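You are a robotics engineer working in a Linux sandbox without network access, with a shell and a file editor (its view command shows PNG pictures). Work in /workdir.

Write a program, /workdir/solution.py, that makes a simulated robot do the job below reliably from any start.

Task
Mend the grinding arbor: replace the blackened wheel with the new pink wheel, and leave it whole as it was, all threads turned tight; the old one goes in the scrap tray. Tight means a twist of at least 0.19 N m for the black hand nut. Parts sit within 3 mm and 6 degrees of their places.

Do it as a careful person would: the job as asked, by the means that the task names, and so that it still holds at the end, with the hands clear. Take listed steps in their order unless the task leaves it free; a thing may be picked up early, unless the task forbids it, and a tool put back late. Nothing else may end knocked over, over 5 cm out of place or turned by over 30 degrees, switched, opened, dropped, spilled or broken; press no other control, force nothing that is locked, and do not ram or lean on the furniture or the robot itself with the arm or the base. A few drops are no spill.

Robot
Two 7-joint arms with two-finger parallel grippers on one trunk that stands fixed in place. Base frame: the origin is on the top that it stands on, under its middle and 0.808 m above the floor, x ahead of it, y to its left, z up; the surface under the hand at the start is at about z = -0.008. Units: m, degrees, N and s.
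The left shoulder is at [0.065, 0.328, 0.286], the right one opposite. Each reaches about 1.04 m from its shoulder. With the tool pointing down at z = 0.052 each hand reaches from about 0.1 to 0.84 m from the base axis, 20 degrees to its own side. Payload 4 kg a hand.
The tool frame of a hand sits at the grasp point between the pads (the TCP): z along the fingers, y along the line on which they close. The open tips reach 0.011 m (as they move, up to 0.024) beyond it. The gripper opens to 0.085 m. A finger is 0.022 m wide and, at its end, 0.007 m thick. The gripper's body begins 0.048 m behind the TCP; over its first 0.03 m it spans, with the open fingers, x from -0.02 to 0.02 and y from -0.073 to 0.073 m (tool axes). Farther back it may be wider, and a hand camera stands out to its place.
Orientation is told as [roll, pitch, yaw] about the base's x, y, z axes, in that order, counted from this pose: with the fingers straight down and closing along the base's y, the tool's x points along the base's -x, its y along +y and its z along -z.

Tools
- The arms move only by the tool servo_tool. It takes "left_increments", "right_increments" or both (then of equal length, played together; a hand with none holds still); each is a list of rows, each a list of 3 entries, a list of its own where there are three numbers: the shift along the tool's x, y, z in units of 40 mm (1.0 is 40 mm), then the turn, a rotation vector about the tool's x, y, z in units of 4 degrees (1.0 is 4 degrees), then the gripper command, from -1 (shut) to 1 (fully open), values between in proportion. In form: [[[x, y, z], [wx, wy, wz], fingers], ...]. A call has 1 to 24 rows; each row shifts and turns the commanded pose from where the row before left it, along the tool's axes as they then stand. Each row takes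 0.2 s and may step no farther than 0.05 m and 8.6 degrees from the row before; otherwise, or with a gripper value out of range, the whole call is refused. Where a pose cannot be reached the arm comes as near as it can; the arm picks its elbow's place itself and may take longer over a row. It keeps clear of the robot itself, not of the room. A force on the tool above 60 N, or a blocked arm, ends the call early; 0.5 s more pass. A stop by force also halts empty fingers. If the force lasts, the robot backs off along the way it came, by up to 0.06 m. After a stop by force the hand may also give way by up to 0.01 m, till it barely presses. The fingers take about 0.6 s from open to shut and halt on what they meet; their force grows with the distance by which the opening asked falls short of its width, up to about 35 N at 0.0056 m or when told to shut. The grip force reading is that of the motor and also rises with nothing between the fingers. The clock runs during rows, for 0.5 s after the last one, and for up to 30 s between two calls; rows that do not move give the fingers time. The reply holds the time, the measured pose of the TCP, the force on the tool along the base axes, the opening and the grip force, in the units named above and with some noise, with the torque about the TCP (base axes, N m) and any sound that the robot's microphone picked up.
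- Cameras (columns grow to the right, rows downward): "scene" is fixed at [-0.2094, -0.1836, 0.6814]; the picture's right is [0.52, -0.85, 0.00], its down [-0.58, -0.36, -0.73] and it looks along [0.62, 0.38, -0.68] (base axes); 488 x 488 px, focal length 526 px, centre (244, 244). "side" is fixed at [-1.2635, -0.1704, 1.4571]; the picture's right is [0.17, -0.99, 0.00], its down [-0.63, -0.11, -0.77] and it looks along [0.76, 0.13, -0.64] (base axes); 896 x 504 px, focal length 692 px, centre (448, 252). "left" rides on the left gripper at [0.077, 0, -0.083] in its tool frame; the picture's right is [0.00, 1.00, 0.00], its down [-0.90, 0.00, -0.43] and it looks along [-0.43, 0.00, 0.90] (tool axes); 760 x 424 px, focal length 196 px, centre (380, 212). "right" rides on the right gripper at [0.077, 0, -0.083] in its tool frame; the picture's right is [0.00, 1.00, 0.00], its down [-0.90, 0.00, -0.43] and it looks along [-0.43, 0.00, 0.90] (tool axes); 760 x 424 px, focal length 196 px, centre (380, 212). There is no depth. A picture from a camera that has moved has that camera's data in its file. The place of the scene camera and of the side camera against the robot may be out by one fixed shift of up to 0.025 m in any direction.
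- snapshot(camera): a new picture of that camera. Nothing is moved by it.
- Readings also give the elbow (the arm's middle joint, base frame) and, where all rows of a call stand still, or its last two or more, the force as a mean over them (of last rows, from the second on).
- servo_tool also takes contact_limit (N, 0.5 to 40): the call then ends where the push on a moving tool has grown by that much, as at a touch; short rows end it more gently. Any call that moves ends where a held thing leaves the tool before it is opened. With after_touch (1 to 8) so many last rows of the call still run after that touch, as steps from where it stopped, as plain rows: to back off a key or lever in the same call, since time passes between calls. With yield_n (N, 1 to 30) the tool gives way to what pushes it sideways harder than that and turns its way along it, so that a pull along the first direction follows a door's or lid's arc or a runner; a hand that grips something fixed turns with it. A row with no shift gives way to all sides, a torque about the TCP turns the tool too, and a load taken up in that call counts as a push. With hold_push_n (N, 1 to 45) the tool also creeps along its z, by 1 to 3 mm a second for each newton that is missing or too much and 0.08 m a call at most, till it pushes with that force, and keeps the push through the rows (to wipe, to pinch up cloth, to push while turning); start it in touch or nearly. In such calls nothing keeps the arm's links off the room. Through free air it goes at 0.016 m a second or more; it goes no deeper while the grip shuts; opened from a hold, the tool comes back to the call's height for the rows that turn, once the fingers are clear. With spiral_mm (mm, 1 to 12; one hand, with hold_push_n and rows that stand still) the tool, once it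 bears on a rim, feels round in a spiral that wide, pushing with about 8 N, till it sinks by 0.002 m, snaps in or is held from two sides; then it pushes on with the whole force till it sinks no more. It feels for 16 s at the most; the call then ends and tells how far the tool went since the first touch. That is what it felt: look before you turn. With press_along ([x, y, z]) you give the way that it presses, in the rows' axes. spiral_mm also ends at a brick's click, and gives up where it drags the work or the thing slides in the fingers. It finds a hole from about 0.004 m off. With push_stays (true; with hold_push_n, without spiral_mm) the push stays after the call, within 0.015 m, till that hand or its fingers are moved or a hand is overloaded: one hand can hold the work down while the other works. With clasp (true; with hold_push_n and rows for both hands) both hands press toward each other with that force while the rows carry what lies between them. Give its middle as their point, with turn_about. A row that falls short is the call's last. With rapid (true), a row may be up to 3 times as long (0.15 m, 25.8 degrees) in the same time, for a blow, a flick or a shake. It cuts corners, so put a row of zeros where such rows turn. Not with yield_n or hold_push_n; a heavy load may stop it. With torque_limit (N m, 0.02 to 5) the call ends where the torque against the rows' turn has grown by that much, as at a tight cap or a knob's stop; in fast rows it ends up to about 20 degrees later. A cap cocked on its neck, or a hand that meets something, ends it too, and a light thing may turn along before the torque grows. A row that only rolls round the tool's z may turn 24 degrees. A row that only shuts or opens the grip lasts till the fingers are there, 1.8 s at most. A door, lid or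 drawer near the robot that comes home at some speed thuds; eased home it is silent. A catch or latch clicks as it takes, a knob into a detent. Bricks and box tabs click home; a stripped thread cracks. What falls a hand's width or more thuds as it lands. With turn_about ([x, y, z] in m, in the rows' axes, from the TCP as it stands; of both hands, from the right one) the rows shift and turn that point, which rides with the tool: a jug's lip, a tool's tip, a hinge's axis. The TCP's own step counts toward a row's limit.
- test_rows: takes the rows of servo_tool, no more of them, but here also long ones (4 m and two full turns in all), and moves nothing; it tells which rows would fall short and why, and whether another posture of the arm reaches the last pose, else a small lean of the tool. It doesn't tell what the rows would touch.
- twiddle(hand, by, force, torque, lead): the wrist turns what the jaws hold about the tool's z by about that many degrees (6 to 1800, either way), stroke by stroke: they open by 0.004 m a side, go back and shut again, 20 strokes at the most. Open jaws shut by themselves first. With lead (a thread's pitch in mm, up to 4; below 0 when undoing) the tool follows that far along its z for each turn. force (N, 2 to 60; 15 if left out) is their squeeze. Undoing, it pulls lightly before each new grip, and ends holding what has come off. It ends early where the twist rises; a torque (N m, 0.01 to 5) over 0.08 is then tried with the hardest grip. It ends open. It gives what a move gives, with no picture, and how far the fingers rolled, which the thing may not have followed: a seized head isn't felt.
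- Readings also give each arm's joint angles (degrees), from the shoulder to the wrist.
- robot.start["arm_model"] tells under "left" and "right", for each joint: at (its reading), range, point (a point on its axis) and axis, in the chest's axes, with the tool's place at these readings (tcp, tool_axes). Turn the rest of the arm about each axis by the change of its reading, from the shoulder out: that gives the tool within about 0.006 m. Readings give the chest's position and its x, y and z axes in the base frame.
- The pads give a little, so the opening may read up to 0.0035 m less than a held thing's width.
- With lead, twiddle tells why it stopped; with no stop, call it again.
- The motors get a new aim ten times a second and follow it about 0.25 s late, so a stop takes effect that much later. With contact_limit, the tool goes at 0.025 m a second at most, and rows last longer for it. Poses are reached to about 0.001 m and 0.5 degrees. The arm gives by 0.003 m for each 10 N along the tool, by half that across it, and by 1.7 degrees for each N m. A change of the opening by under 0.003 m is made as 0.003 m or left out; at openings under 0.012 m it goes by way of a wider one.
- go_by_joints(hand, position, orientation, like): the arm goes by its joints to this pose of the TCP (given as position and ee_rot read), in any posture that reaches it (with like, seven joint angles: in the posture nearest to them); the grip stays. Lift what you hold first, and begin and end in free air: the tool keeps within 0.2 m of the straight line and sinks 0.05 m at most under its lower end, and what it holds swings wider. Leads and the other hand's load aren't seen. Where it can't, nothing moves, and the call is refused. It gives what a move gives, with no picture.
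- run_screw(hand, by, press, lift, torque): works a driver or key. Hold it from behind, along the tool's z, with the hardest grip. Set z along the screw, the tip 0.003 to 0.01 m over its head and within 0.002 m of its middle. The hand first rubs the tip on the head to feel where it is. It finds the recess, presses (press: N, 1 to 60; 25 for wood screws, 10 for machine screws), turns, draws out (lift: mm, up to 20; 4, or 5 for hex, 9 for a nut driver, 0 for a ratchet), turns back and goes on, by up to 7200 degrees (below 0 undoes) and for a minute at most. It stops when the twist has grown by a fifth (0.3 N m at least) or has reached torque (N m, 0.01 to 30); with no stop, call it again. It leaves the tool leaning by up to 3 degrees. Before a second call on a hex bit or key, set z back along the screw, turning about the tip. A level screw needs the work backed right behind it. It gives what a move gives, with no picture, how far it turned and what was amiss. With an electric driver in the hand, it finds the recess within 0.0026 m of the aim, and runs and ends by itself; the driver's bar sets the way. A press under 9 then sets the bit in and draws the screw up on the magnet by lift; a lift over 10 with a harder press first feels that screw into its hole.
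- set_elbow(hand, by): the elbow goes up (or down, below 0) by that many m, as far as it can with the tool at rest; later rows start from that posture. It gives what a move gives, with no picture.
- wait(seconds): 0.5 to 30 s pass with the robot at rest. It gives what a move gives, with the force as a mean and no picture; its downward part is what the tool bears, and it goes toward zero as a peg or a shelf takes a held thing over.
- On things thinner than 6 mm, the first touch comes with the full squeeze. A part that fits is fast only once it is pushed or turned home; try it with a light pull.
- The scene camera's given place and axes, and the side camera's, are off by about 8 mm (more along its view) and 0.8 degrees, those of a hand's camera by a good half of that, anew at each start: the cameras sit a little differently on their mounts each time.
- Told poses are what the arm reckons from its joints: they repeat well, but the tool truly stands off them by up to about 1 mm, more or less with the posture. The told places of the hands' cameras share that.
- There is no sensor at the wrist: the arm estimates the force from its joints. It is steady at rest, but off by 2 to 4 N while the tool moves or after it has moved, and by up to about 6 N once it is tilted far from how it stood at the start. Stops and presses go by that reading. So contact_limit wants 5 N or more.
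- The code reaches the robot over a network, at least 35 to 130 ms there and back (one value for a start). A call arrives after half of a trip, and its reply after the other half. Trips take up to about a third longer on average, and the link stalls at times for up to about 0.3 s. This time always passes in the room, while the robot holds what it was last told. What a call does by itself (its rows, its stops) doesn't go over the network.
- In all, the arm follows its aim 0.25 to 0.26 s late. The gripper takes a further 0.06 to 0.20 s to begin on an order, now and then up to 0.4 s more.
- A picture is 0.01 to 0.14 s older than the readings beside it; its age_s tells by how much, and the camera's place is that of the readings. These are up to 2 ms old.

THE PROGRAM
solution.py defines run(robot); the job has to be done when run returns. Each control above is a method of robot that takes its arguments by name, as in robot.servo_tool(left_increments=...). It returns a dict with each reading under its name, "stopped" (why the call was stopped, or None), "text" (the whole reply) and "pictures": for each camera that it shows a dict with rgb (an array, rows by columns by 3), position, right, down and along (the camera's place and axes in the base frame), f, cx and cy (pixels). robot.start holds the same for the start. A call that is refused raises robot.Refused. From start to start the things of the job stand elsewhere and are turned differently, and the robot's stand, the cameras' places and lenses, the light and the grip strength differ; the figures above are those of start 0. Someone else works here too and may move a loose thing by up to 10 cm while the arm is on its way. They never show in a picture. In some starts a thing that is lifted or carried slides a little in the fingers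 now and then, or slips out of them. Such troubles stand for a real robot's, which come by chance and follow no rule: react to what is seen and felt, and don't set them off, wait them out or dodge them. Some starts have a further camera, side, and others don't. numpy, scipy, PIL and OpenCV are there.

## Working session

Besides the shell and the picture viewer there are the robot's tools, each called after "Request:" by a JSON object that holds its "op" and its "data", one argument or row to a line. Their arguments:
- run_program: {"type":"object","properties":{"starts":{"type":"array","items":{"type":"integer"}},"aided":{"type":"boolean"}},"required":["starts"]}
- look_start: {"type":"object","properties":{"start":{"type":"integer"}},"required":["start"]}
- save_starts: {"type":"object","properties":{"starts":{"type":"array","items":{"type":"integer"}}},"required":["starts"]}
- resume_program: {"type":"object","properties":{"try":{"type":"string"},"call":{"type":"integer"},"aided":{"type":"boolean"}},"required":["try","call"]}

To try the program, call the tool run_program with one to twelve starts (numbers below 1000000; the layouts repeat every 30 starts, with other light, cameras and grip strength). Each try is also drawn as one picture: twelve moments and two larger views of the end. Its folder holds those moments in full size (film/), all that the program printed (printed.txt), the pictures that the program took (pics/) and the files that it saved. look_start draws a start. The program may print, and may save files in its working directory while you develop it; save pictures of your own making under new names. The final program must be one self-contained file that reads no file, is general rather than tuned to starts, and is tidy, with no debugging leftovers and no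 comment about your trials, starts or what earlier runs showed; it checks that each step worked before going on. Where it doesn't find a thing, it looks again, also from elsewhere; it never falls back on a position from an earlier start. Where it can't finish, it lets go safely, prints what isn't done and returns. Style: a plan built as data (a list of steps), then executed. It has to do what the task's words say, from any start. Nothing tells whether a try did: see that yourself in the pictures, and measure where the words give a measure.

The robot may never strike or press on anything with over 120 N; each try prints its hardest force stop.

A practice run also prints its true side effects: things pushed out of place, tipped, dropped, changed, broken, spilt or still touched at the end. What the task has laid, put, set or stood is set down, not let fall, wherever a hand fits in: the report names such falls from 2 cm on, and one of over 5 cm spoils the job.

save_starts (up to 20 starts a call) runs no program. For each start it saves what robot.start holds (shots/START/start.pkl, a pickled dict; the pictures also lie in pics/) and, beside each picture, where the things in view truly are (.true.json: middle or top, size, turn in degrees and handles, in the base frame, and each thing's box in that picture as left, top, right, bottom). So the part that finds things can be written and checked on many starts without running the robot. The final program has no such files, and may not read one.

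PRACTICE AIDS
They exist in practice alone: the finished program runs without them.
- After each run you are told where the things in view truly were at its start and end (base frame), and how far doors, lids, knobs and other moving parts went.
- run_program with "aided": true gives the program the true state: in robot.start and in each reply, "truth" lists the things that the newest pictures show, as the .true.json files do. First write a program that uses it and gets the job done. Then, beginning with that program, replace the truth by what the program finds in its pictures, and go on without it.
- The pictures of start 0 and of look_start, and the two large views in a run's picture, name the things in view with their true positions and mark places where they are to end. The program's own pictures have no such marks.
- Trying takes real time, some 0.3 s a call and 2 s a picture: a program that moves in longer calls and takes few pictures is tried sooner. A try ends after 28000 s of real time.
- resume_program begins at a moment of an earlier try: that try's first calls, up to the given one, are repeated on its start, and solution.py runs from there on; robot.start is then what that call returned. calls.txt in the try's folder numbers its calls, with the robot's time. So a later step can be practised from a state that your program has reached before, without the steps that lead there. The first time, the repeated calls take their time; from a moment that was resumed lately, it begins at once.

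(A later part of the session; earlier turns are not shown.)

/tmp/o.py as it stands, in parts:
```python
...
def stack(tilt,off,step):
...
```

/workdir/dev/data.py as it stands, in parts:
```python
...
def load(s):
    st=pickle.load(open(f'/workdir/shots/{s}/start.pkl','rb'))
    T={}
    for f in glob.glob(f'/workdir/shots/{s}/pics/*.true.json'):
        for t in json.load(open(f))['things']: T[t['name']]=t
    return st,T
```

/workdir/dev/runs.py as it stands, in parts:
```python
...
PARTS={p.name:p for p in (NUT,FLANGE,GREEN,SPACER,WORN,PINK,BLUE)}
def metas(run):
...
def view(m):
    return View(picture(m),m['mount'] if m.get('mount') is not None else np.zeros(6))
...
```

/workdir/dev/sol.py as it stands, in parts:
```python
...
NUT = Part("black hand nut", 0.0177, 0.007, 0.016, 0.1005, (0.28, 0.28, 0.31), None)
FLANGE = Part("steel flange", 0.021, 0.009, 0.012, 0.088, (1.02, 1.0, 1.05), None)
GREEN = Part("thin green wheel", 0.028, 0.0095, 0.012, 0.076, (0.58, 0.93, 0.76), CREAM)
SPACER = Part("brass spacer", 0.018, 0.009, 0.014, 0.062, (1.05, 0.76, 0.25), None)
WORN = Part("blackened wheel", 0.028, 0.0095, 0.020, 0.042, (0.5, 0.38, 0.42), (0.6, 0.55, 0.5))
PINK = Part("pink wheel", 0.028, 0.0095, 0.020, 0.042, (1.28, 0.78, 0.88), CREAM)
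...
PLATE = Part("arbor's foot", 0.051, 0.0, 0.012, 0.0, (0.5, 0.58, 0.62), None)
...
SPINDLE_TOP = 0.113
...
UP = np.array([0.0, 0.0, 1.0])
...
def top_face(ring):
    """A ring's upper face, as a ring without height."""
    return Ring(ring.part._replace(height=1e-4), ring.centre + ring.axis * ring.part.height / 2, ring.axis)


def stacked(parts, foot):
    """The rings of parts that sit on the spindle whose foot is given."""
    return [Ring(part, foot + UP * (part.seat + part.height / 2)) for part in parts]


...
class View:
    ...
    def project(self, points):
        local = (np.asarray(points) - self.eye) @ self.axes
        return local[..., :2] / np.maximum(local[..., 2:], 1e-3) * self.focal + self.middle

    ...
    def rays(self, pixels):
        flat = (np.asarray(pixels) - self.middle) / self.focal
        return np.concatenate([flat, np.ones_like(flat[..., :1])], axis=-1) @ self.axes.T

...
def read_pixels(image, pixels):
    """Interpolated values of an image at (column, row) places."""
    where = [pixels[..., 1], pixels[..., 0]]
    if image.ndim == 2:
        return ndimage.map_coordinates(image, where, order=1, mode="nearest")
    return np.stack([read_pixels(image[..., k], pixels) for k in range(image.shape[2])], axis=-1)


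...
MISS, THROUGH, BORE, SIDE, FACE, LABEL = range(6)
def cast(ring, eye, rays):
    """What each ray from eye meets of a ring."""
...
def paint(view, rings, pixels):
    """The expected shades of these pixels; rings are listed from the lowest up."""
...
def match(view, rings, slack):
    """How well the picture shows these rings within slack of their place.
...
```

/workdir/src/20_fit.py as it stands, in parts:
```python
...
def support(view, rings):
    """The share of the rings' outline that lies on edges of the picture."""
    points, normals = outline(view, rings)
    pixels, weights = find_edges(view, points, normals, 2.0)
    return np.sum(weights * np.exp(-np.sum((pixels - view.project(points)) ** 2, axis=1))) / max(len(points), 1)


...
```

View /workdir/pics/traymove.png

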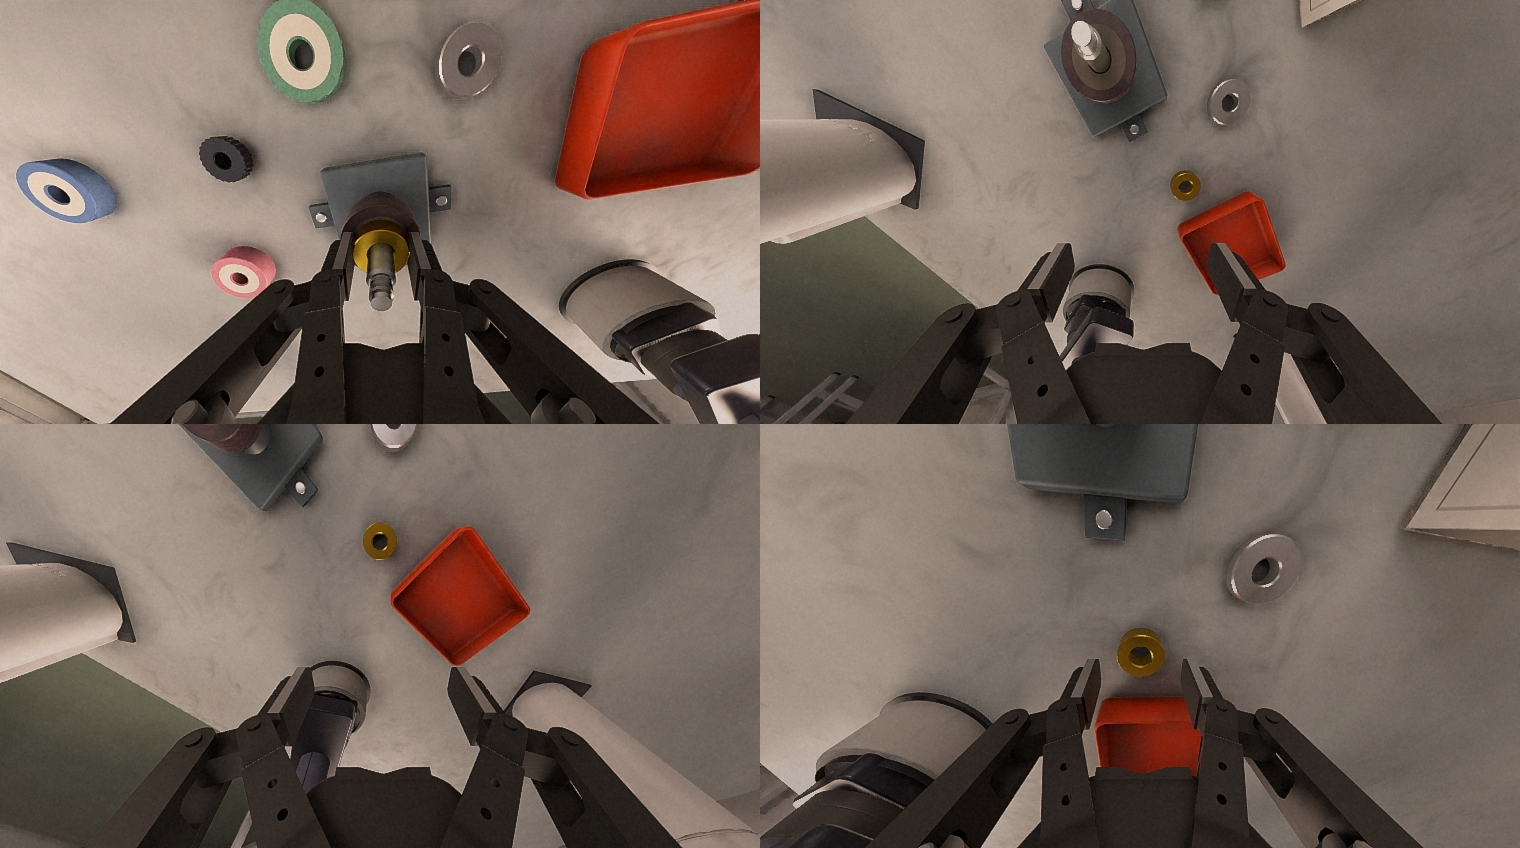

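Request:
{"op": "run_program", "data": {
  "starts": [98,99,100,101,102,103,104,105,106,107,108,109],
  "aided": false
}}

```text
start 98: the program ran to its end; ended at 750 s after 498 calls; force stops 0; side effects: none; picture: runs/018_start98/film.png
truly, at the start (base frame, m): pink wheel middle [0.941, 0.104, 0.008], turned 2.0 degrees; thin green wheel middle [0.542, 0.009, 0.08], turned 178.0 degrees; steel flange middle [0.542, 0.009, 0.092], turned 178.0 degrees; black hand nut middle [0.542, 0.009, 0.106], turned 178.0 degrees; blackened wheel middle [0.542, 0.009, 0.05], turned 178.0 degrees; scrap top [0.262, 0.015, 0.002], turned -146.0 degrees; leaflet middle [0.599, -0.286, 0.13], turned -173.0 degrees; scrap tray middle [0.262, 0.015, 0.013], turned -146.0 degrees
truly, at the end (base frame, m): pink wheel middle [0.542, 0.008, 0.05], turned -31.0 degrees; thin green wheel middle [0.542, 0.008, 0.08], turned -164.0 degrees; steel flange middle [0.542, 0.008, 0.092], turned -180.0 degrees; black hand nut middle [0.542, 0.009, 0.106], turned -45.0 degrees; blackened wheel middle [0.263, 0.016, 0.012], turned -162.0 degrees; scrap top [0.262, 0.015, 0.002], turned -146.0 degrees; leaflet middle [0.599, -0.286, 0.13], turned -173.0 degrees
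The arbor is mended and the blackened wheel is in the scrap tray.

start 99: the program ran to its end; ended at 841 s after 542 calls; force stops 0; side effects: none; picture: runs/018_start99/film.png
truly, at the start (base frame, m): pink wheel middle [0.789, 0.085, 0.001], turned -49.0 degrees; wide brass spacer middle [0.575, -0.027, 0.06], turned 178.0 degrees; thin green wheel middle [0.575, -0.027, 0.073], turned 178.0 degrees; steel flange middle [0.575, -0.027, 0.085], turned 178.0 degrees; black hand nut middle [0.575, -0.027, 0.099], turned 178.0 degrees; blackened wheel middle [0.575, -0.027, 0.043], turned 178.0 degrees; scrap top [0.36, 0.066, -0.005], turned 176.0 degrees; leaflet middle [0.505, -0.232, 0.124], turned 169.0 degrees; scrap tray middle [0.36, 0.066, 0.006], turned 176.0 degrees
truly, at the end (base frame, m): pink wheel middle [0.575, -0.027, 0.043], turned 157.0 degrees; wide brass spacer middle [0.575, -0.027, 0.06], turned 176.0 degrees; thin green wheel middle [0.574, -0.027, 0.073], turned -125.0 degrees; steel flange middle [0.575, -0.027, 0.085], turned 177.0 degrees; black hand nut middle [0.575, -0.027, 0.099], turned -146.0 degrees; blackened wheel middle [0.361, 0.067, 0.005], turned -168.0 degrees; scrap top [0.36, 0.066, -0.005], turned 176.0 degrees; leaflet middle [0.505, -0.232, 0.124], turned 169.0 degrees
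The arbor is mended and the blackened wheel is in the scrap tray.

start 100: the program ran to its end; ended at 806 s after 533 calls; force stops 0; side effects: none; picture: runs/018_start100/film.png
truly, at the start (base frame, m): pink wheel middle [0.663, 0.124, 0.004], turned -40.0 degrees; wide brass spacer middle [0.543, -0.043, 0.063], turned 173.0 degrees; thin green wheel middle [0.543, -0.043, 0.076], turned 173.0 degrees; steel flange middle [0.543, -0.043, 0.088], turned 173.0 degrees; black hand nut middle [0.543, -0.043, 0.103], turned 173.0 degrees; blackened wheel middle [0.543, -0.043, 0.046], turned 173.0 degrees; scrap top [0.304, 0.011, -0.002], turned -153.0 degrees; leaflet middle [0.471, -0.216, 0.127], turned 172.0 degrees; scrap tray middle [0.304, 0.011, 0.009], turned -153.0 degrees
truly, at the end (base frame, m): pink wheel middle [0.543, -0.043, 0.046], turned -108.0 degrees; wide brass spacer middle [0.543, -0.043, 0.063], turned 173.0 degrees; thin green wheel middle [0.544, -0.043, 0.076], turned 178.0 degrees; steel flange middle [0.543, -0.043, 0.088], turned -94.0 degrees; black hand nut middle [0.543, -0.043, 0.103], turned -66.0 degrees; blackened wheel middle [0.305, 0.011, 0.008], turned -180.0 degrees; scrap top [0.304, 0.011, -0.002], turned -153.0 degrees; leaflet middle [0.471, -0.216, 0.127], turned 172.0 degrees
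While trying to put the flange back: the steel flange has shifted in the fingers and needs a new grasp.
The arbor is mended and the blackened wheel is in the scrap tray.

start 101: the program ran to its end; ended at 783 s after 516 calls; force stops 0; side effects: none; picture: runs/018_start101/film.png
truly, at the start (base frame, m): pink wheel middle [0.353, -0.006, 0.003], turned 137.0 degrees; thin green wheel middle [0.513, -0.022, 0.075], turned 2.0 degrees; steel flange middle [0.513, -0.022, 0.087], turned 2.0 degrees; black hand nut middle [0.513, -0.022, 0.102], turned 2.0 degrees; blackened wheel middle [0.513, -0.022, 0.045], turned 2.0 degrees; scrap top [0.723, -0.024, -0.003], turned 42.0 degrees; leaflet middle [0.602, 0.191, 0.126], turned 0.0 degrees; coarse blue wheel middle [0.241, 0.029, 0.001], turned 2.0 degrees
truly, at the end (base frame, m): pink wheel middle [0.513, -0.021, 0.045], turned 156.0 degrees; wide brass spacer middle [0.513, -0.022, 0.062], turned 1.0 degrees; thin green wheel middle [0.513, -0.022, 0.075], turned 90.0 degrees; steel flange middle [0.513, -0.021, 0.087], turned 2.0 degrees; black hand nut middle [0.513, -0.022, 0.102], turned 18.0 degrees; blackened wheel middle [0.723, -0.023, 0.007], turned -62.0 degrees; scrap top [0.723, -0.024, -0.003], turned 42.0 degrees; leaflet middle [0.602, 0.191, 0.126], turned 0.0 degrees
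The arbor is mended and the blackened wheel is in the scrap tray.

start 102: the program ran to its end; ended at 742 s after 492 calls; force stops 0; side effects: none; picture: runs/018_start102/film.png
truly, at the start (base frame, m): pink wheel middle [0.746, -0.025, 0.01], turned 10.0 degrees; wide brass spacer middle [0.565, 0.011, 0.069], turned -177.0 degrees; thin green wheel middle [0.565, 0.011, 0.082], turned -177.0 degrees; steel flange middle [0.565, 0.011, 0.094], turned -177.0 degrees; black hand nut middle [0.565, 0.011, 0.108], turned -177.0 degrees; blackened wheel middle [0.565, 0.011, 0.052], turned -177.0 degrees; scrap top [0.361, -0.052, 0.004], turned 169.0 degrees; leaflet middle [0.558, -0.328, 0.132], turned -167.0 degrees; scrap tray middle [0.361, -0.052, 0.015], turned 169.0 degrees
truly, at the end (base frame, m): pink wheel middle [0.565, 0.012, 0.052], turned -38.0 degrees; wide brass spacer middle [0.565, 0.011, 0.069], turned -177.0 degrees; thin green wheel middle [0.565, 0.011, 0.082], turned -177.0 degrees; steel flange middle [0.565, 0.011, 0.094], turned -177.0 degrees; black hand nut middle [0.565, 0.011, 0.108], turned -40.0 degrees; blackened wheel middle [0.361, -0.053, 0.014], turned 156.0 degrees; scrap top [0.361, -0.052, 0.004], turned 169.0 degrees; leaflet middle [0.558, -0.328, 0.132], turned -167.0 degrees
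The arbor is mended and the blackened wheel is in the scrap tray.

start 103: the program ran to its end; ended at 919 s after 613 calls; force stops 0; side effects: none; picture: runs/018_start103/film.png
truly, at the start (base frame, m): pink wheel middle [0.283, 0.055, 0.009], turned -179.0 degrees; thin green wheel middle [0.457, 0.032, 0.081], turned 10.0 degrees; steel flange middle [0.457, 0.032, 0.093], turned 10.0 degrees; black hand nut middle [0.457, 0.032, 0.107], turned 10.0 degrees; blackened wheel middle [0.457, 0.032, 0.051], turned 10.0 degrees; scrap top [0.717, -0.029, 0.003], turned 34.0 degrees; leaflet middle [0.461, 0.294, 0.132], turned 26.0 degrees; scrap tray middle [0.717, -0.029, 0.014], turned 34.0 degrees; coarse blue wheel middle [0.181, 0.042, 0.007], turned 10.0 degrees
truly, at the end (base frame, m): pink wheel middle [0.458, 0.032, 0.051], turned -101.0 degrees; wide brass spacer middle [0.457, 0.032, 0.068], turned 10.0 degrees; thin green wheel middle [0.458, 0.032, 0.081], turned 24.0 degrees; steel flange middle [0.458, 0.032, 0.093], turned 4.0 degrees; black hand nut middle [0.457, 0.032, 0.107], turned 22.0 degrees; blackened wheel middle [0.715, -0.03, 0.013], turned -152.0 degrees; scrap top [0.717, -0.029, 0.003], turned 34.0 degrees; leaflet middle [0.461, 0.294, 0.132], turned 26.0 degrees
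While trying to put on the pink wheel: the pink wheel slipped out of the fingers.
While trying to put on the pink wheel: the pink wheel has shifted in the fingers and needs a new grasp.
While trying to put on the pink wheel: the pink wheel has shifted in the fingers and needs a new grasp.
While trying to put the flange back: the steel flange slipped out of the fingers.
The arbor is mended and the blackened wheel is in the scrap tray.

start 104: the program ran to its end; ended at 888 s after 606 calls; force stops 0; side effects: none; picture: runs/018_start104/film.png
truly, at the start (base frame, m): pink wheel middle [0.666, 0.025, 0.009], turned 32.0 degrees; thin green wheel middle [0.573, -0.08, 0.081], turned 170.0 degrees; steel flange middle [0.573, -0.08, 0.093], turned 170.0 degrees; black hand nut middle [0.573, -0.08, 0.107], turned 170.0 degrees; blackened wheel middle [0.573, -0.08, 0.051], turned 170.0 degrees; scrap top [0.344, -0.007, 0.003], turned -176.0 degrees; leaflet middle [0.484, -0.263, 0.131], turned 162.0 degrees; scrap tray middle [0.344, -0.007, 0.014], turned -176.0 degrees
truly, at the end (base frame, m): pink wheel middle [0.573, -0.08, 0.051], turned 97.0 degrees; thin green wheel middle [0.573, -0.08, 0.081], turned 167.0 degrees; steel flange middle [0.573, -0.08, 0.093], turned 170.0 degrees; black hand nut middle [0.573, -0.08, 0.107], turned -179.0 degrees; blackened wheel middle [0.344, -0.007, 0.013], turned -157.0 degrees; scrap top [0.344, -0.007, 0.003], turned -176.0 degrees; leaflet middle [0.484, -0.263, 0.131], turned 162.0 degrees
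While trying to put the green wheel back: the thin green wheel has shifted in the fingers and needs a new grasp.
While trying to put the green wheel back: the thin green wheel has shifted in the fingers and needs a new grasp.
The arbor is mended and the blackened wheel is in the scrap tray.

start 105: the program ran to its end; ended at 817 s after 521 calls; force stops 0; side effects: none; picture: runs/018_start105/film.png
truly, at the start (base frame, m): pink wheel middle [0.798, 0.119, 0.003], turned 77.0 degrees; thin green wheel middle [0.57, -0.027, 0.075], turned 177.0 degrees; steel flange middle [0.57, -0.027, 0.087], turned 177.0 degrees; black hand nut middle [0.57, -0.027, 0.102], turned 177.0 degrees; blackened wheel middle [0.57, -0.027, 0.045], turned 177.0 degrees; scrap top [0.272, 0.069, -0.003], turned 177.0 degrees; leaflet middle [0.663, -0.343, 0.126], turned 162.0 degrees; scrap tray middle [0.272, 0.069, 0.008], turned 177.0 degrees
truly, at the end (base frame, m): pink wheel middle [0.571, -0.027, 0.045], turned 48.0 degrees; thin green wheel middle [0.57, -0.027, 0.075], turned 177.0 degrees; steel flange middle [0.57, -0.027, 0.087], turned -111.0 degrees; black hand nut middle [0.57, -0.027, 0.102], turned 156.0 degrees; blackened wheel middle [0.271, 0.069, 0.007], turned -169.0 degrees; scrap top [0.272, 0.069, -0.003], turned 177.0 degrees; leaflet middle [0.663, -0.343, 0.126], turned 162.0 degrees
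While trying to put the spacer back: the brass spacer slipped out of the fingers.
The arbor is mended and the blackened wheel is in the scrap tray.

start 106: the program ran to its end; ended at 816 s after 542 calls; force stops 0; side effects: none; picture: runs/018_start106/film.png
truly, at the start (base frame, m): pink wheel middle [0.25, -0.024, 0.007], turned 126.0 degrees; wide brass spacer middle [0.377, -0.064, 0.066], turned -13.0 degrees; thin green wheel middle [0.377, -0.064, 0.079], turned -13.0 degrees; steel flange middle [0.377, -0.064, 0.091], turned -13.0 degrees; black hand nut middle [0.377, -0.064, 0.106], turned -13.0 degrees; blackened wheel middle [0.377, -0.064, 0.049], turned -13.0 degrees; scrap top [0.604, -0.1, 0.001], turned -4.0 degrees; leaflet middle [0.494, 0.179, 0.13], turned -1.0 degrees; scrap tray middle [0.604, -0.1, 0.012], turned -4.0 degrees; coarse blue wheel middle [0.127, 0.056, 0.005], turned -13.0 degrees
truly, at the end (base frame, m): pink wheel middle [0.377, -0.064, 0.049], turned -149.0 degrees; wide brass spacer middle [0.376, -0.064, 0.066], turned 152.0 degrees; thin green wheel middle [0.377, -0.064, 0.079], turned -12.0 degrees; steel flange middle [0.377, -0.064, 0.091], turned -71.0 degrees; black hand nut middle [0.377, -0.064, 0.106], turned 17.0 degrees; blackened wheel middle [0.604, -0.101, 0.011], turned -8.0 degrees; scrap top [0.604, -0.1, 0.001], turned -4.0 degrees; leaflet middle [0.494, 0.179, 0.13], turned -1.0 degrees
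While trying to put on the pink wheel: the pink wheel has shifted in the fingers and needs a new grasp.
While trying to put the flange back: the steel flange has shifted in the fingers and needs a new grasp.
The arbor is mended and the blackened wheel is in the scrap tray.

start 107: the program ran to its end; ended at 840 s after 513 calls; force stops 0; side effects: none; picture: runs/018_start107/film.png
truly, at the start (base frame, m): pink wheel middle [0.272, 0.057, 0.001], turned 20.0 degrees; thin green wheel middle [0.433, 0.041, 0.073], turned 10.0 degrees; steel flange middle [0.433, 0.041, 0.085], turned 10.0 degrees; black hand nut middle [0.433, 0.041, 0.1], turned 10.0 degrees; blackened wheel middle [0.433, 0.041, 0.043], turned 10.0 degrees; scrap top [0.641, 0.081, -0.005], turned 38.0 degrees; leaflet middle [0.449, 0.259, 0.124], turned 6.0 degrees; scrap tray middle [0.641, 0.081, 0.006], turned 38.0 degrees
truly, at the end (base frame, m): pink wheel middle [0.272, 0.057, 0.001], turned 20.0 degrees; wide brass spacer middle [0.433, 0.041, 0.06], turned 10.0 degrees; thin green wheel middle [0.432, 0.042, 0.091], turned 12.0 degrees; steel flange middle [0.493, -0.078, -0.003], turned 3.0 degrees; black hand nut middle [0.373, -0.079, -0.001], turned -55.0 degrees; blackened wheel middle [0.433, 0.041, 0.043], turned 10.0 degrees; scrap top [0.641, 0.081, -0.005], turned 38.0 degrees; leaflet middle [0.449, 0.259, 0.124], turned 6.0 degrees
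While trying to take off the green wheel: the thin green wheel slipped out of the fingers.
While trying to take off the green wheel: the thin green wheel is nowhere to be seen.
While trying to take off the green wheel: the thin green wheel is nowhere to be seen.
While trying to take off the green wheel: the thin green wheel is nowhere to be seen.
While trying to take off the green wheel: the thin green wheel is nowhere to be seen.
While trying to take off the green wheel: the thin green wheel is nowhere to be seen.
Not done: take off the green wheel; take off the spacer; put the blackened wheel in the scrap tray; put on the pink wheel; put the spacer back; put the green wheel back; put the flange back; start the hand nut on its thread; turn the hand nut tight; take the hands away.

start 108: the program ran to its end; ended at 794 s after 546 calls; force stops 0; side effects: none; picture: runs/018_start108/film.png
truly, at the start (base frame, m): pink wheel middle [0.318, 0.212, 0.005], turned 86.0 degrees; wide brass spacer middle [0.278, 0.069, 0.064], turned -95.0 degrees; thin green wheel middle [0.278, 0.069, 0.077], turned -95.0 degrees; steel flange middle [0.278, 0.069, 0.089], turned -95.0 degrees; black hand nut middle [0.278, 0.069, 0.103], turned -95.0 degrees; blackened wheel middle [0.278, 0.069, 0.047], turned -95.0 degrees; scrap top [0.127, -0.182, -0.001], turned -72.0 degrees; leaflet middle [0.504, -0.029, 0.127], turned -81.0 degrees; coarse blue wheel middle [0.359, 0.334, 0.003], turned -95.0 degrees
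truly, at the end (base frame, m): pink wheel middle [0.278, 0.069, 0.047], turned -159.0 degrees; wide brass spacer middle [0.278, 0.069, 0.064], turned -170.0 degrees; thin green wheel middle [0.278, 0.069, 0.077], turned -95.0 degrees; steel flange middle [0.278, 0.069, 0.089], turned -91.0 degrees; black hand nut middle [0.278, 0.069, 0.103], turned -57.0 degrees; blackened wheel middle [0.126, -0.182, 0.009], turned -65.0 degrees; scrap top [0.127, -0.182, -0.001], turned -72.0 degrees
While trying to take off the flange: the steel flange slipped out of the fingers.
While trying to put the blackened wheel in the scrap tray: the blackened wheel slipped out of the fingers.
The arbor is mended and the blackened wheel is in the scrap tray.

start 109: the program ran to its end; ended at 861 s after 577 calls; force stops 0; side effects: none; picture: runs/018_start109/film.png
truly, at the start (base frame, m): pink wheel middle [0.17, 0.319, 0.003], turned 51.0 degrees; wide brass spacer middle [0.237, 0.095, 0.062], turned -80.0 degrees; thin green wheel middle [0.237, 0.095, 0.075], turned -80.0 degrees; steel flange middle [0.237, 0.095, 0.087], turned -80.0 degrees; black hand nut middle [0.237, 0.095, 0.102], turned -80.0 degrees; blackened wheel middle [0.237, 0.095, 0.045], turned -80.0 degrees; scrap top [0.311, -0.181, -0.003], turned -105.0 degrees; leaflet middle [0.499, 0.264, 0.126], turned -76.0 degrees; coarse blue wheel middle [0.25, 0.371, 0.001], turned -80.0 degrees; scrap tray middle [0.311, -0.181, 0.008], turned -105.0 degrees
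truly, at the end (base frame, m): pink wheel middle [0.237, 0.095, 0.045], turned 75.0 degrees; wide brass spacer middle [0.237, 0.095, 0.062], turned -21.0 degrees; thin green wheel middle [0.238, 0.095, 0.075], turned -62.0 degrees; steel flange middle [0.238, 0.095, 0.087], turned -170.0 degrees; black hand nut middle [0.237, 0.095, 0.102], turned 53.0 degrees; blackened wheel middle [0.312, -0.18, 0.007], turned -69.0 degrees; scrap top [0.311, -0.181, -0.003], turned -105.0 degrees
While trying to put on the pink wheel: the pink wheel has shifted in the fingers and needs a new grasp.
The arbor is mended and the blackened wheel is in the scrap tray.
```

```bash
cd /workdir; ls runs/018_start107/pics | grep png | tr '\n' ' '; sed -n 165,200p runs/018_start107/calls.txt | tr '\n' ';'
```

```text
000_left.png 000_right.png 000_scene.png 000_side.png 008_right.png 010_left.png 011_scene.png 012_side.png 019_left.png 024_left.png 029_left.png 033_left.png 038_left.png 044_left.png 048_left.png 063_left.png 083_left.png 093_left.png 103_left.png 113_left.png 122_left.png 132_left.png 143_left.png 153_left.png 159_left.png 172_left.png 182_left.png 194_left.png 204_left.png 214_left.png 218_left.png 222_left.png 226_left.png 231_left.png 238_right.png 240_left.png 241_scene.png 242_side.png 249_right.png 251_left.png 252_scene.png 253_side.png 259_right.png 261_left.png 262_scene.png 263_side.png 269_right.png 272_left.png 273_scene.png 274_side.png 286_left.png 290_left.png 294_left.png 298_left.png 302_left.png 309_right.png 311_left.png 312_scene.png 313_side.png 319_right.png 321_left.png 322_scene.png 323_side.png 329_right.png 331_left.png 332_scene.png 333_side.png 339_right.png 341_left.png 342_scene.png 343_side.png 354_left.png 358_left.png 363_left.png 367_left.png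 371_left.png 377_right.png 379_left.png 380_scene.png 381_side.png 387_right.png 389_left.png 390_scene.png 391_side.png 397_right.png 399_left.png 400_scene.png 401_side.png 407_right.png 409_left.png 410_scene.png 411_side.png 422_left.png 426_left.png 430_left.png 435_left.png 439_left.png 445_right.png 447_left.png 448_scene.png 449_side.png 455_right.png 457_left.png 458_scene.png 459_side.png 465_right.png 467_left.png 468_scene.png 469_side.png 475_right.png 477_left.png 478_scene.png 479_side.png 490_left.png 494_left.png 498_left.png 502_left.png 507_left.png 513_right.png 515_left.png 516_scene.png 517_side.png 523_right.png 525_left.png 526_scene.png 527_side.png 533_right.png 535_left.png 536_scene.png 537_side.png 543_right.png 545_left.png 546_scene.png 547_side.png 165 272.8 s test_rows;166 274.6 s servo_tool;167 275.4 s servo_tool;168 278.5 s servo_tool;169 279.3 s servo_tool;170 281.1 s servo_tool;171 282.2 s wait;172 282.4 s snapshot;173 286.1 s servo_tool;174 286.3 s test_rows;175 287.9 s servo_tool;176 289.4 s servo_tool;177 292.2 s servo_tool;178 292.6 s test_rows;179 294.8 s servo_tool;180 295.9 s wait;181 296.0 s snapshot;182 296.4 s test_rows;183 298.4 s servo_tool;184 299.6 s wait;185 299.7 s snapshot;186 299.9 s test_rows;187 302.4 s servo_tool;188 303.5 s wait;189 303.6 s snapshot;190 303.9 s test_rows;191 306.9 s servo_tool;192 308.0 s wait;193 308.2 s snapshot;194 308.4 s test_rows;195 311.6 s servo_tool;196 312.8 s wait;197 312.9 s snapshot;198 313.8 s servo_tool;199 315.8 s servo_tool;200 324.0 s go_by_joints;
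```

```bash
cd /workdir && python - <<'E'
import cv2,numpy as np,json
ims=[cv2.imread(f'runs/018_start107/pics/{n}_left.png') for n in (204,214,218,222)]
for n in (204,214): print(json.load(open(f'runs/018_start107/pics/{n}_left.json')))
cv2.imwrite('pics/f107.png',np.vstack([np.hstack(ims[:2]),np.hstack(ims[2:])]))
E
```

```text
{'position': [0.4933, -0.0059, 0.1735], 'right': [-0.6137, -0.7896, 0.0017], 'down': [-0.7116, 0.5539, 0.4324], 'along': [-0.3423, 0.2641, -0.9017], 'f': 195.9, 'cx': 380.0, 'cy': 212.0, 'age_s': 0.048}
{'position': [0.3938, 0.0161, 0.2315], 'right': [-0.5033, -0.8641, 0.0032], 'down': [-0.7781, 0.4547, 0.4333], 'along': [-0.3758, 0.2157, -0.9012], 'f': 195.9, 'cx': 380.0, 'cy': 212.0, 'age_s': 0.048}
```

View /workdir/pics/f107.png

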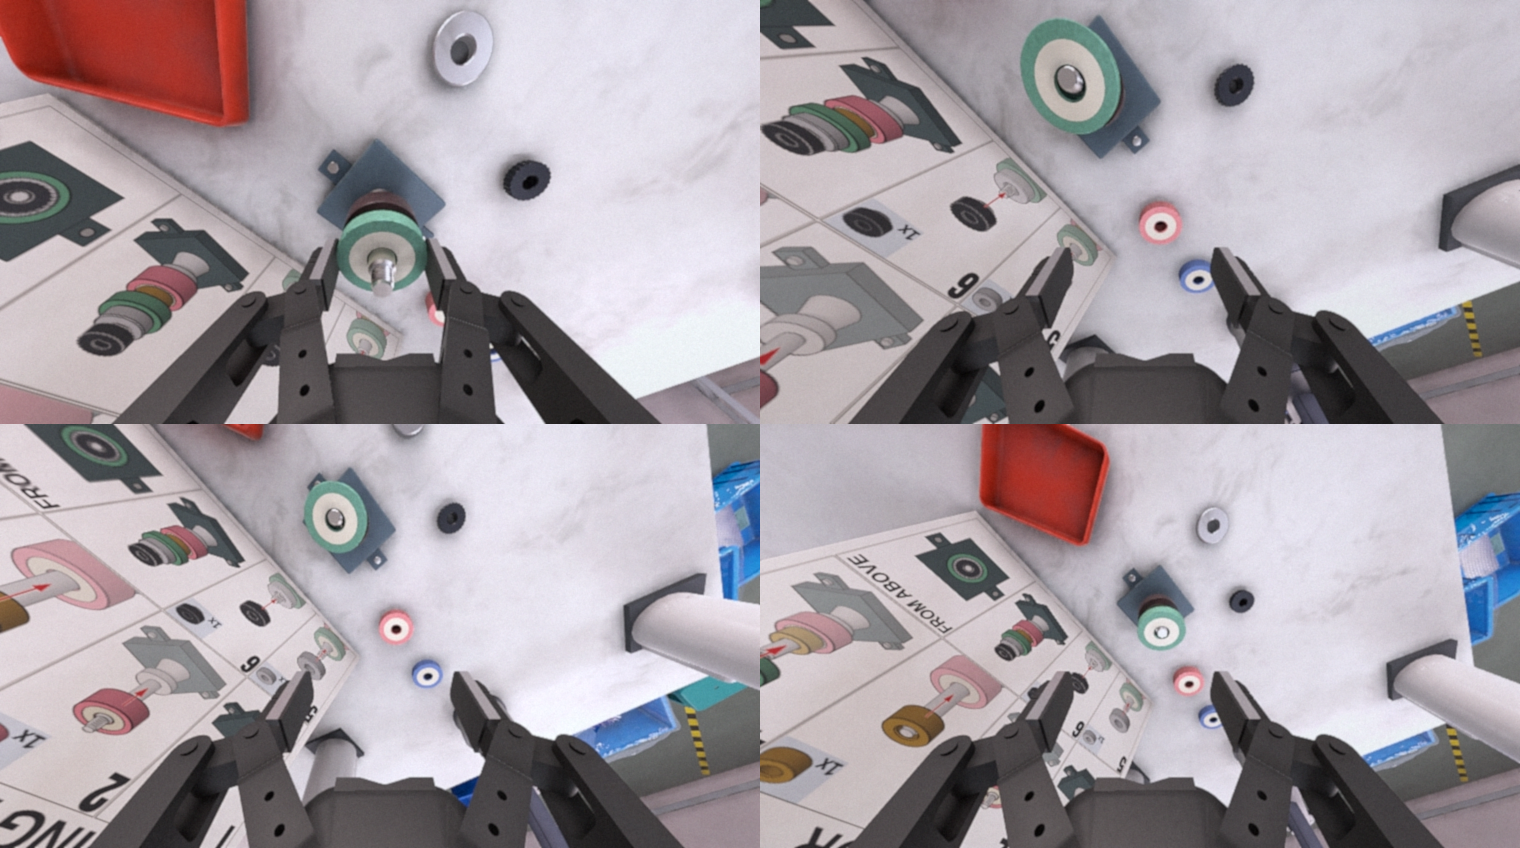

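```bash
cd /workdir/dev && cat debug.py; cat t_rise3.py; ls ../runs | tr '\n' ' '; df -h /workdir | tail -1; nproc
```

```text
# ===== development wrapper =====
import pickle, sys, time, traceback
np.set_printoptions(suppress=True, linewidth=220, precision=1)
_log = open('log.txt', 'w'); _J = []; _n = [0]; _clock = [0]
def LOG(*a): print(' '.join(' '.join(map(str, a)).split()).replace('[ ', '[').replace('array', ''), file=_log, flush=True)
def _callers():
    names = [f.name for f in traceback.extract_stack() if not f.name.startswith(('_', '<'))]
    names = names[names.index('carry_out') + 1:] if 'carry_out' in names else names[-4:]
    return '/'.join(n for n in names if n not in ('play', 'call', 'take', 'travel'))
class _Robot:
    def __init__(s, r): s.r = r; s.start = r.start; s.Refused = r.Refused
    def __getattr__(s, name):
        def call(**k):
            rep = getattr(s.r, name)(**k); _n[0] += 1
            job = _J[0]; b = job.bench
            if name == 'snapshot':
                cam = k['camera']; h = next((h for h in job.hands if h.side == cam), None)
                T = {t['name']: (t.get('centre', t.get('top')), t.get('tilt'), t.get('yaw')) for t in rep.get('truth') or []}
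                meta = dict(n=_n[0], cam=cam, where=_callers(), truth=T, foot=b.foot, table=b.table, stack=[p.name for p in b.stack],
                            loose={p.name: (r.centre, r.axis) for p, r in b.loose.items()}, tray=b.tray and tuple(b.tray), leaflet=b.leaflet and tuple(b.leaflet))
                if h: meta.update(mount=h.mount, pose=tuple(h.pose), axes=h.axes, width=float(h.reading('gripper_width')), load=h.load and (h.load.part.name, h.load.centre, h.load.axis))
                pickle.dump(meta, open('meta.pkl', 'ab'))
                LOG(_n[0], 'SNAP', cam, _callers())
            elif name == 'test_rows':
                if 'fall short' in rep['text']: LOG(_n[0], 'TEST', rep['text'][:300].replace('\n', ' | '))
            else:
                side = k.get('hand') or next((x for x in ('left', 'right') if x + '_increments' in k), None) or _clock[0]
                _clock[0] = side
                g = lambda key: np.asarray(rep[f'{side}_{key}'], float)
                rel = (g('position') - (b.foot if b.foot is not None else 0)) * 1000
                extra = [l[:160] for l in rep['text'].split('\n') if l and not l.startswith(('left_', 'right_', 'chest', 'clock', 'stops so')) and 'joints allow' not in l]
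                extra = [('TOUCH' if 'changed by as much' in l else l) for l in extra]
                LOG(_n[0], f"{rep['clock']:.0f}s", side[0], _callers(), rel, g('ee_rot'), 'F', g('wrist_force'), f"Tz {g('wrist_torque')[2]:.2f} w {g('gripper_width')*1000:.1f} g {g('grasp_force'):.0f}", g('joint angles').round().astype(int), *extra)
            return rep
        return call
def _spy(owner, name, show=lambda r: r):
    f = owner[name] if isinstance(owner, dict) else getattr(owner, name)
    def _w(*a, **k):
        r = f(*a, **k); LOG('   >', name, show(r)); return r
    owner.__setitem__(name, _w) if isinstance(owner, dict) else setattr(owner, name, _w)
_spy(globals(), 'calibrate', lambda r: (r[0][:3] * 1000, np.degrees(r[0][3:]), r[1] * 1000, float(round(r[2], 2))))
_spy(globals(), 'measure', lambda r: (r[0] * 1000, float(round(r[1], 2))))
_spy(globals(), 'find_tray', lambda r: (float(round(r[0], 2)), r[1] and (r[1][0] * 1000, round(r[1][1]))))
_spy(globals(), 'sightings', lambda r: [((l * 100).astype(int), p * 1000) for l, p in r[:3]])
_spy(Job, 'rise_on_spindle', lambda r: r and round(r * 1000, 2))
_spy(globals(), 'nut_rise', lambda r: r and round(r * 1000, 2)); _spy(Job, 'nut_twist', lambda r: round(r, 2)); _spy(Job, 'chart')
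_spy(Hand, 'sight_load', lambda r: round(r * 1000, 2)); _spy(globals(), 'tray_cover', lambda r: round(r, 2))
_spy(Job, 'stance_for', lambda r: (r.hand.side, r.lean))
_init = Job.__init__
def _i(s, robot): _J.append(s); _init(s, robot)
Job.__init__ = _i
_co = Job.carry_out
def _c(s, step): LOG('=====', step.words); return _co(s, step)
Job.carry_out = _c
_rec = Job.recover
def _r(s, e): LOG('!!!!! SETBACK', e); return _rec(s, e)
Job.recover = _r
_run = run
def run(robot):
    t = time.time(); c = time.process_time()
    try: _run(_Robot(robot))
    except Exception: print(traceback.format_exc()[-900:])
    print(f'calls {_n[0]} real {time.time() - t:.0f}s cpu {time.process_time() - c:.0f}s')
from runs import *
res={}
for run in sorted(os.listdir('/workdir/runs')):
  if not run.startswith(tuple(sys.argv[1:])): continue
  for m in metas(run):
    if 'rise_on_spindle' in m['where'] and m['stack'][-1]!=NUT.name:
        part=PARTS[m['stack'][-1]]; v=view(m); foot=m['foot']
        lower=[PARTS[n] for n in m['stack'][:-1]]
        below=stacked(lower[-1:] or [PLATE],foot)
        rises=np.arange(-0.001,SPINDLE_TOP-part.seat+0.002,0.001)
        face=part._replace(height=1e-4,seat=part.seat+part.height)
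        A=np.array([support(v,stacked([part],foot+r*UP)) for r in rises])
        B=np.array([support(v,stacked([face],foot+r*UP)) for r in rises])
        C=np.array([match(v,below+stacked([part],foot+r*UP),0.0005)[0] for r in rises])
        for n,S in dict(A=A,B=B,AB=(A+B)/2,C=C,ABC=(A+B)/2+C).items():
            res.setdefault((part.name,n),[]).append((S[:4].max(),S[:4].max()-S[6:].max(),S.argmax()-1))
for k,v in sorted(res.items()):
    v=np.array(v); print(k,len(v),f'score min {v[:,0].min():.2f} med {np.median(v[:,0]):.2f} margin min {v[:,1].min():.2f} med {np.median(v[:,1]):.2f} arg {v[:,2].min():.0f}..{v[:,2].max():.0f}')
003_start0 004_start0 005_start0 006_start0 007_start0 008_start0 009_start0 010_start1 010_start12 010_start2 011_start0 011_start2 012_start2 013_start0 013_start1 013_start11 013_start13 013_start18 013_start19 013_start20 013_start26 013_start29 013_start4 013_start7 013_start8 014_start10 014_start16 014_start17 014_start23 014_start27 014_start6 015_start33 015_start34 015_start35 015_start36 015_start37 015_start38 015_start39 015_start41 015_start43 015_start49 015_start56 015_start59 016_start69 016_start70 016_start72 016_start74 016_start75 016_start76 016_start77 016_start79 016_start81 016_start82 016_start83 016_start84 017_start80 017_start85 017_start87 017_start88 017_start90 017_start91 017_start92 017_start93 017_start94 017_start95 017_start96 017_start97 018_start100 018_start101 018_start102 018_start103 018_start104 018_start105 018_start106 018_start107 018_start108 018_start109 018_start98 018_start99 /dev/vda        252G  4.3G   77G   6% /
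2
```

```bash
cd /workdir/dev && cat > t_onsp.py <<'E'
from runs import *
np.set_printoptions(precision=2)
res={}
nxt={WORN:SPACER,PINK:SPACER,SPACER:GREEN,GREEN:FLANGE,FLANGE:NUT}
def misfit(v,rings,pixels):
    p=paint(v,rings,pixels); return np.linalg.norm(p-read_pixels(v.shades,pixels.astype(float)),axis=-1)
def scores(v,foot,lower,part):
    rises=np.arange(0,SPINDLE_TOP-part.seat+0.002,0.001)
    B=np.array([support(v,[top_face(*stacked([part],foot+r*UP))]) for r in rises])
    ring,=stacked([part],foot+rises[B.argmax()]*UP)
    below=stacked([PLATE]+lower,foot)
    c=v.project(ring.centre).astype(int)
    pixels=np.stack(np.meshgrid(np.arange(c[0]-50,c[0]+50),np.arange(c[1]-50,c[1]+50)),-1)
    m=cast(ring,v.eye,v.rays(pixels))>=SIDE
    a=np.median(misfit(v,below+[ring],pixels)[m]); b=np.median(misfit(v,below,pixels)[m])
    return B.max(), match(v,below[-1:]+[ring],0.001)[0]-match(v,below[-2:],0.001)[0], a, b-a
for run in sorted(os.listdir('/workdir/runs')):
  if not run.startswith(tuple(sys.argv[1:])): continue
  for m in metas(run):
    if 'rise_on_spindle' in m['where']:
        st=[PARTS[n] for n in m['stack']]; v=view(m)
        res.setdefault((st[-1].name,'yes'),[]).append(scores(v,m['foot'],st[:-1],st[-1]))
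        if st[-1] in nxt: res.setdefault((nxt[st[-1]].name,'no'),[]).append(scores(v,m['foot'],st,nxt[st[-1]]))
for k,v in sorted(res.items()):
    v=np.array(v); print(k,len(v),*[f'[{a:.2f} {b:.2f}]' for a,b in zip(v.min(0),v.max(0))])
E
python t_onsp.py 015 016
```

```text
('black hand nut', 'no') 46 [0.12 0.22] [-0.79 -0.05] [0.31 0.79] [-0.66 0.14]
('black hand nut', 'yes') 28 [0.57 0.70] [0.19 0.54] [0.03 0.16] [0.37 0.69]
('blackened wheel', 'yes') 26 [0.42 0.78] [0.07 0.19] [0.07 0.16] [0.14 0.22]
('brass spacer', 'no') 48 [0.23 0.36] [-0.59 -0.27] [0.77 0.93] [-0.78 -0.45]
('brass spacer', 'yes') 48 [0.44 0.86] [-0.13 0.16] [0.24 0.62] [-0.17 0.53]
('pink wheel', 'yes') 22 [0.69 0.83] [0.41 0.88] [0.09 0.31] [0.21 0.67]
('steel flange', 'no') 46 [0.27 0.37] [-0.27 -0.16] [0.16 0.28] [-0.16 0.06]
('steel flange', 'yes') 46 [0.50 0.90] [-0.01 0.11] [0.07 0.47] [0.08 0.25]
('thin green wheel', 'no') 48 [0.16 0.27] [-0.86 -0.37] [0.50 0.72] [-0.51 -0.19]
('thin green wheel', 'yes') 46 [0.72 0.88] [0.32 0.56] [0.09 0.27] [0.19 0.68]
```

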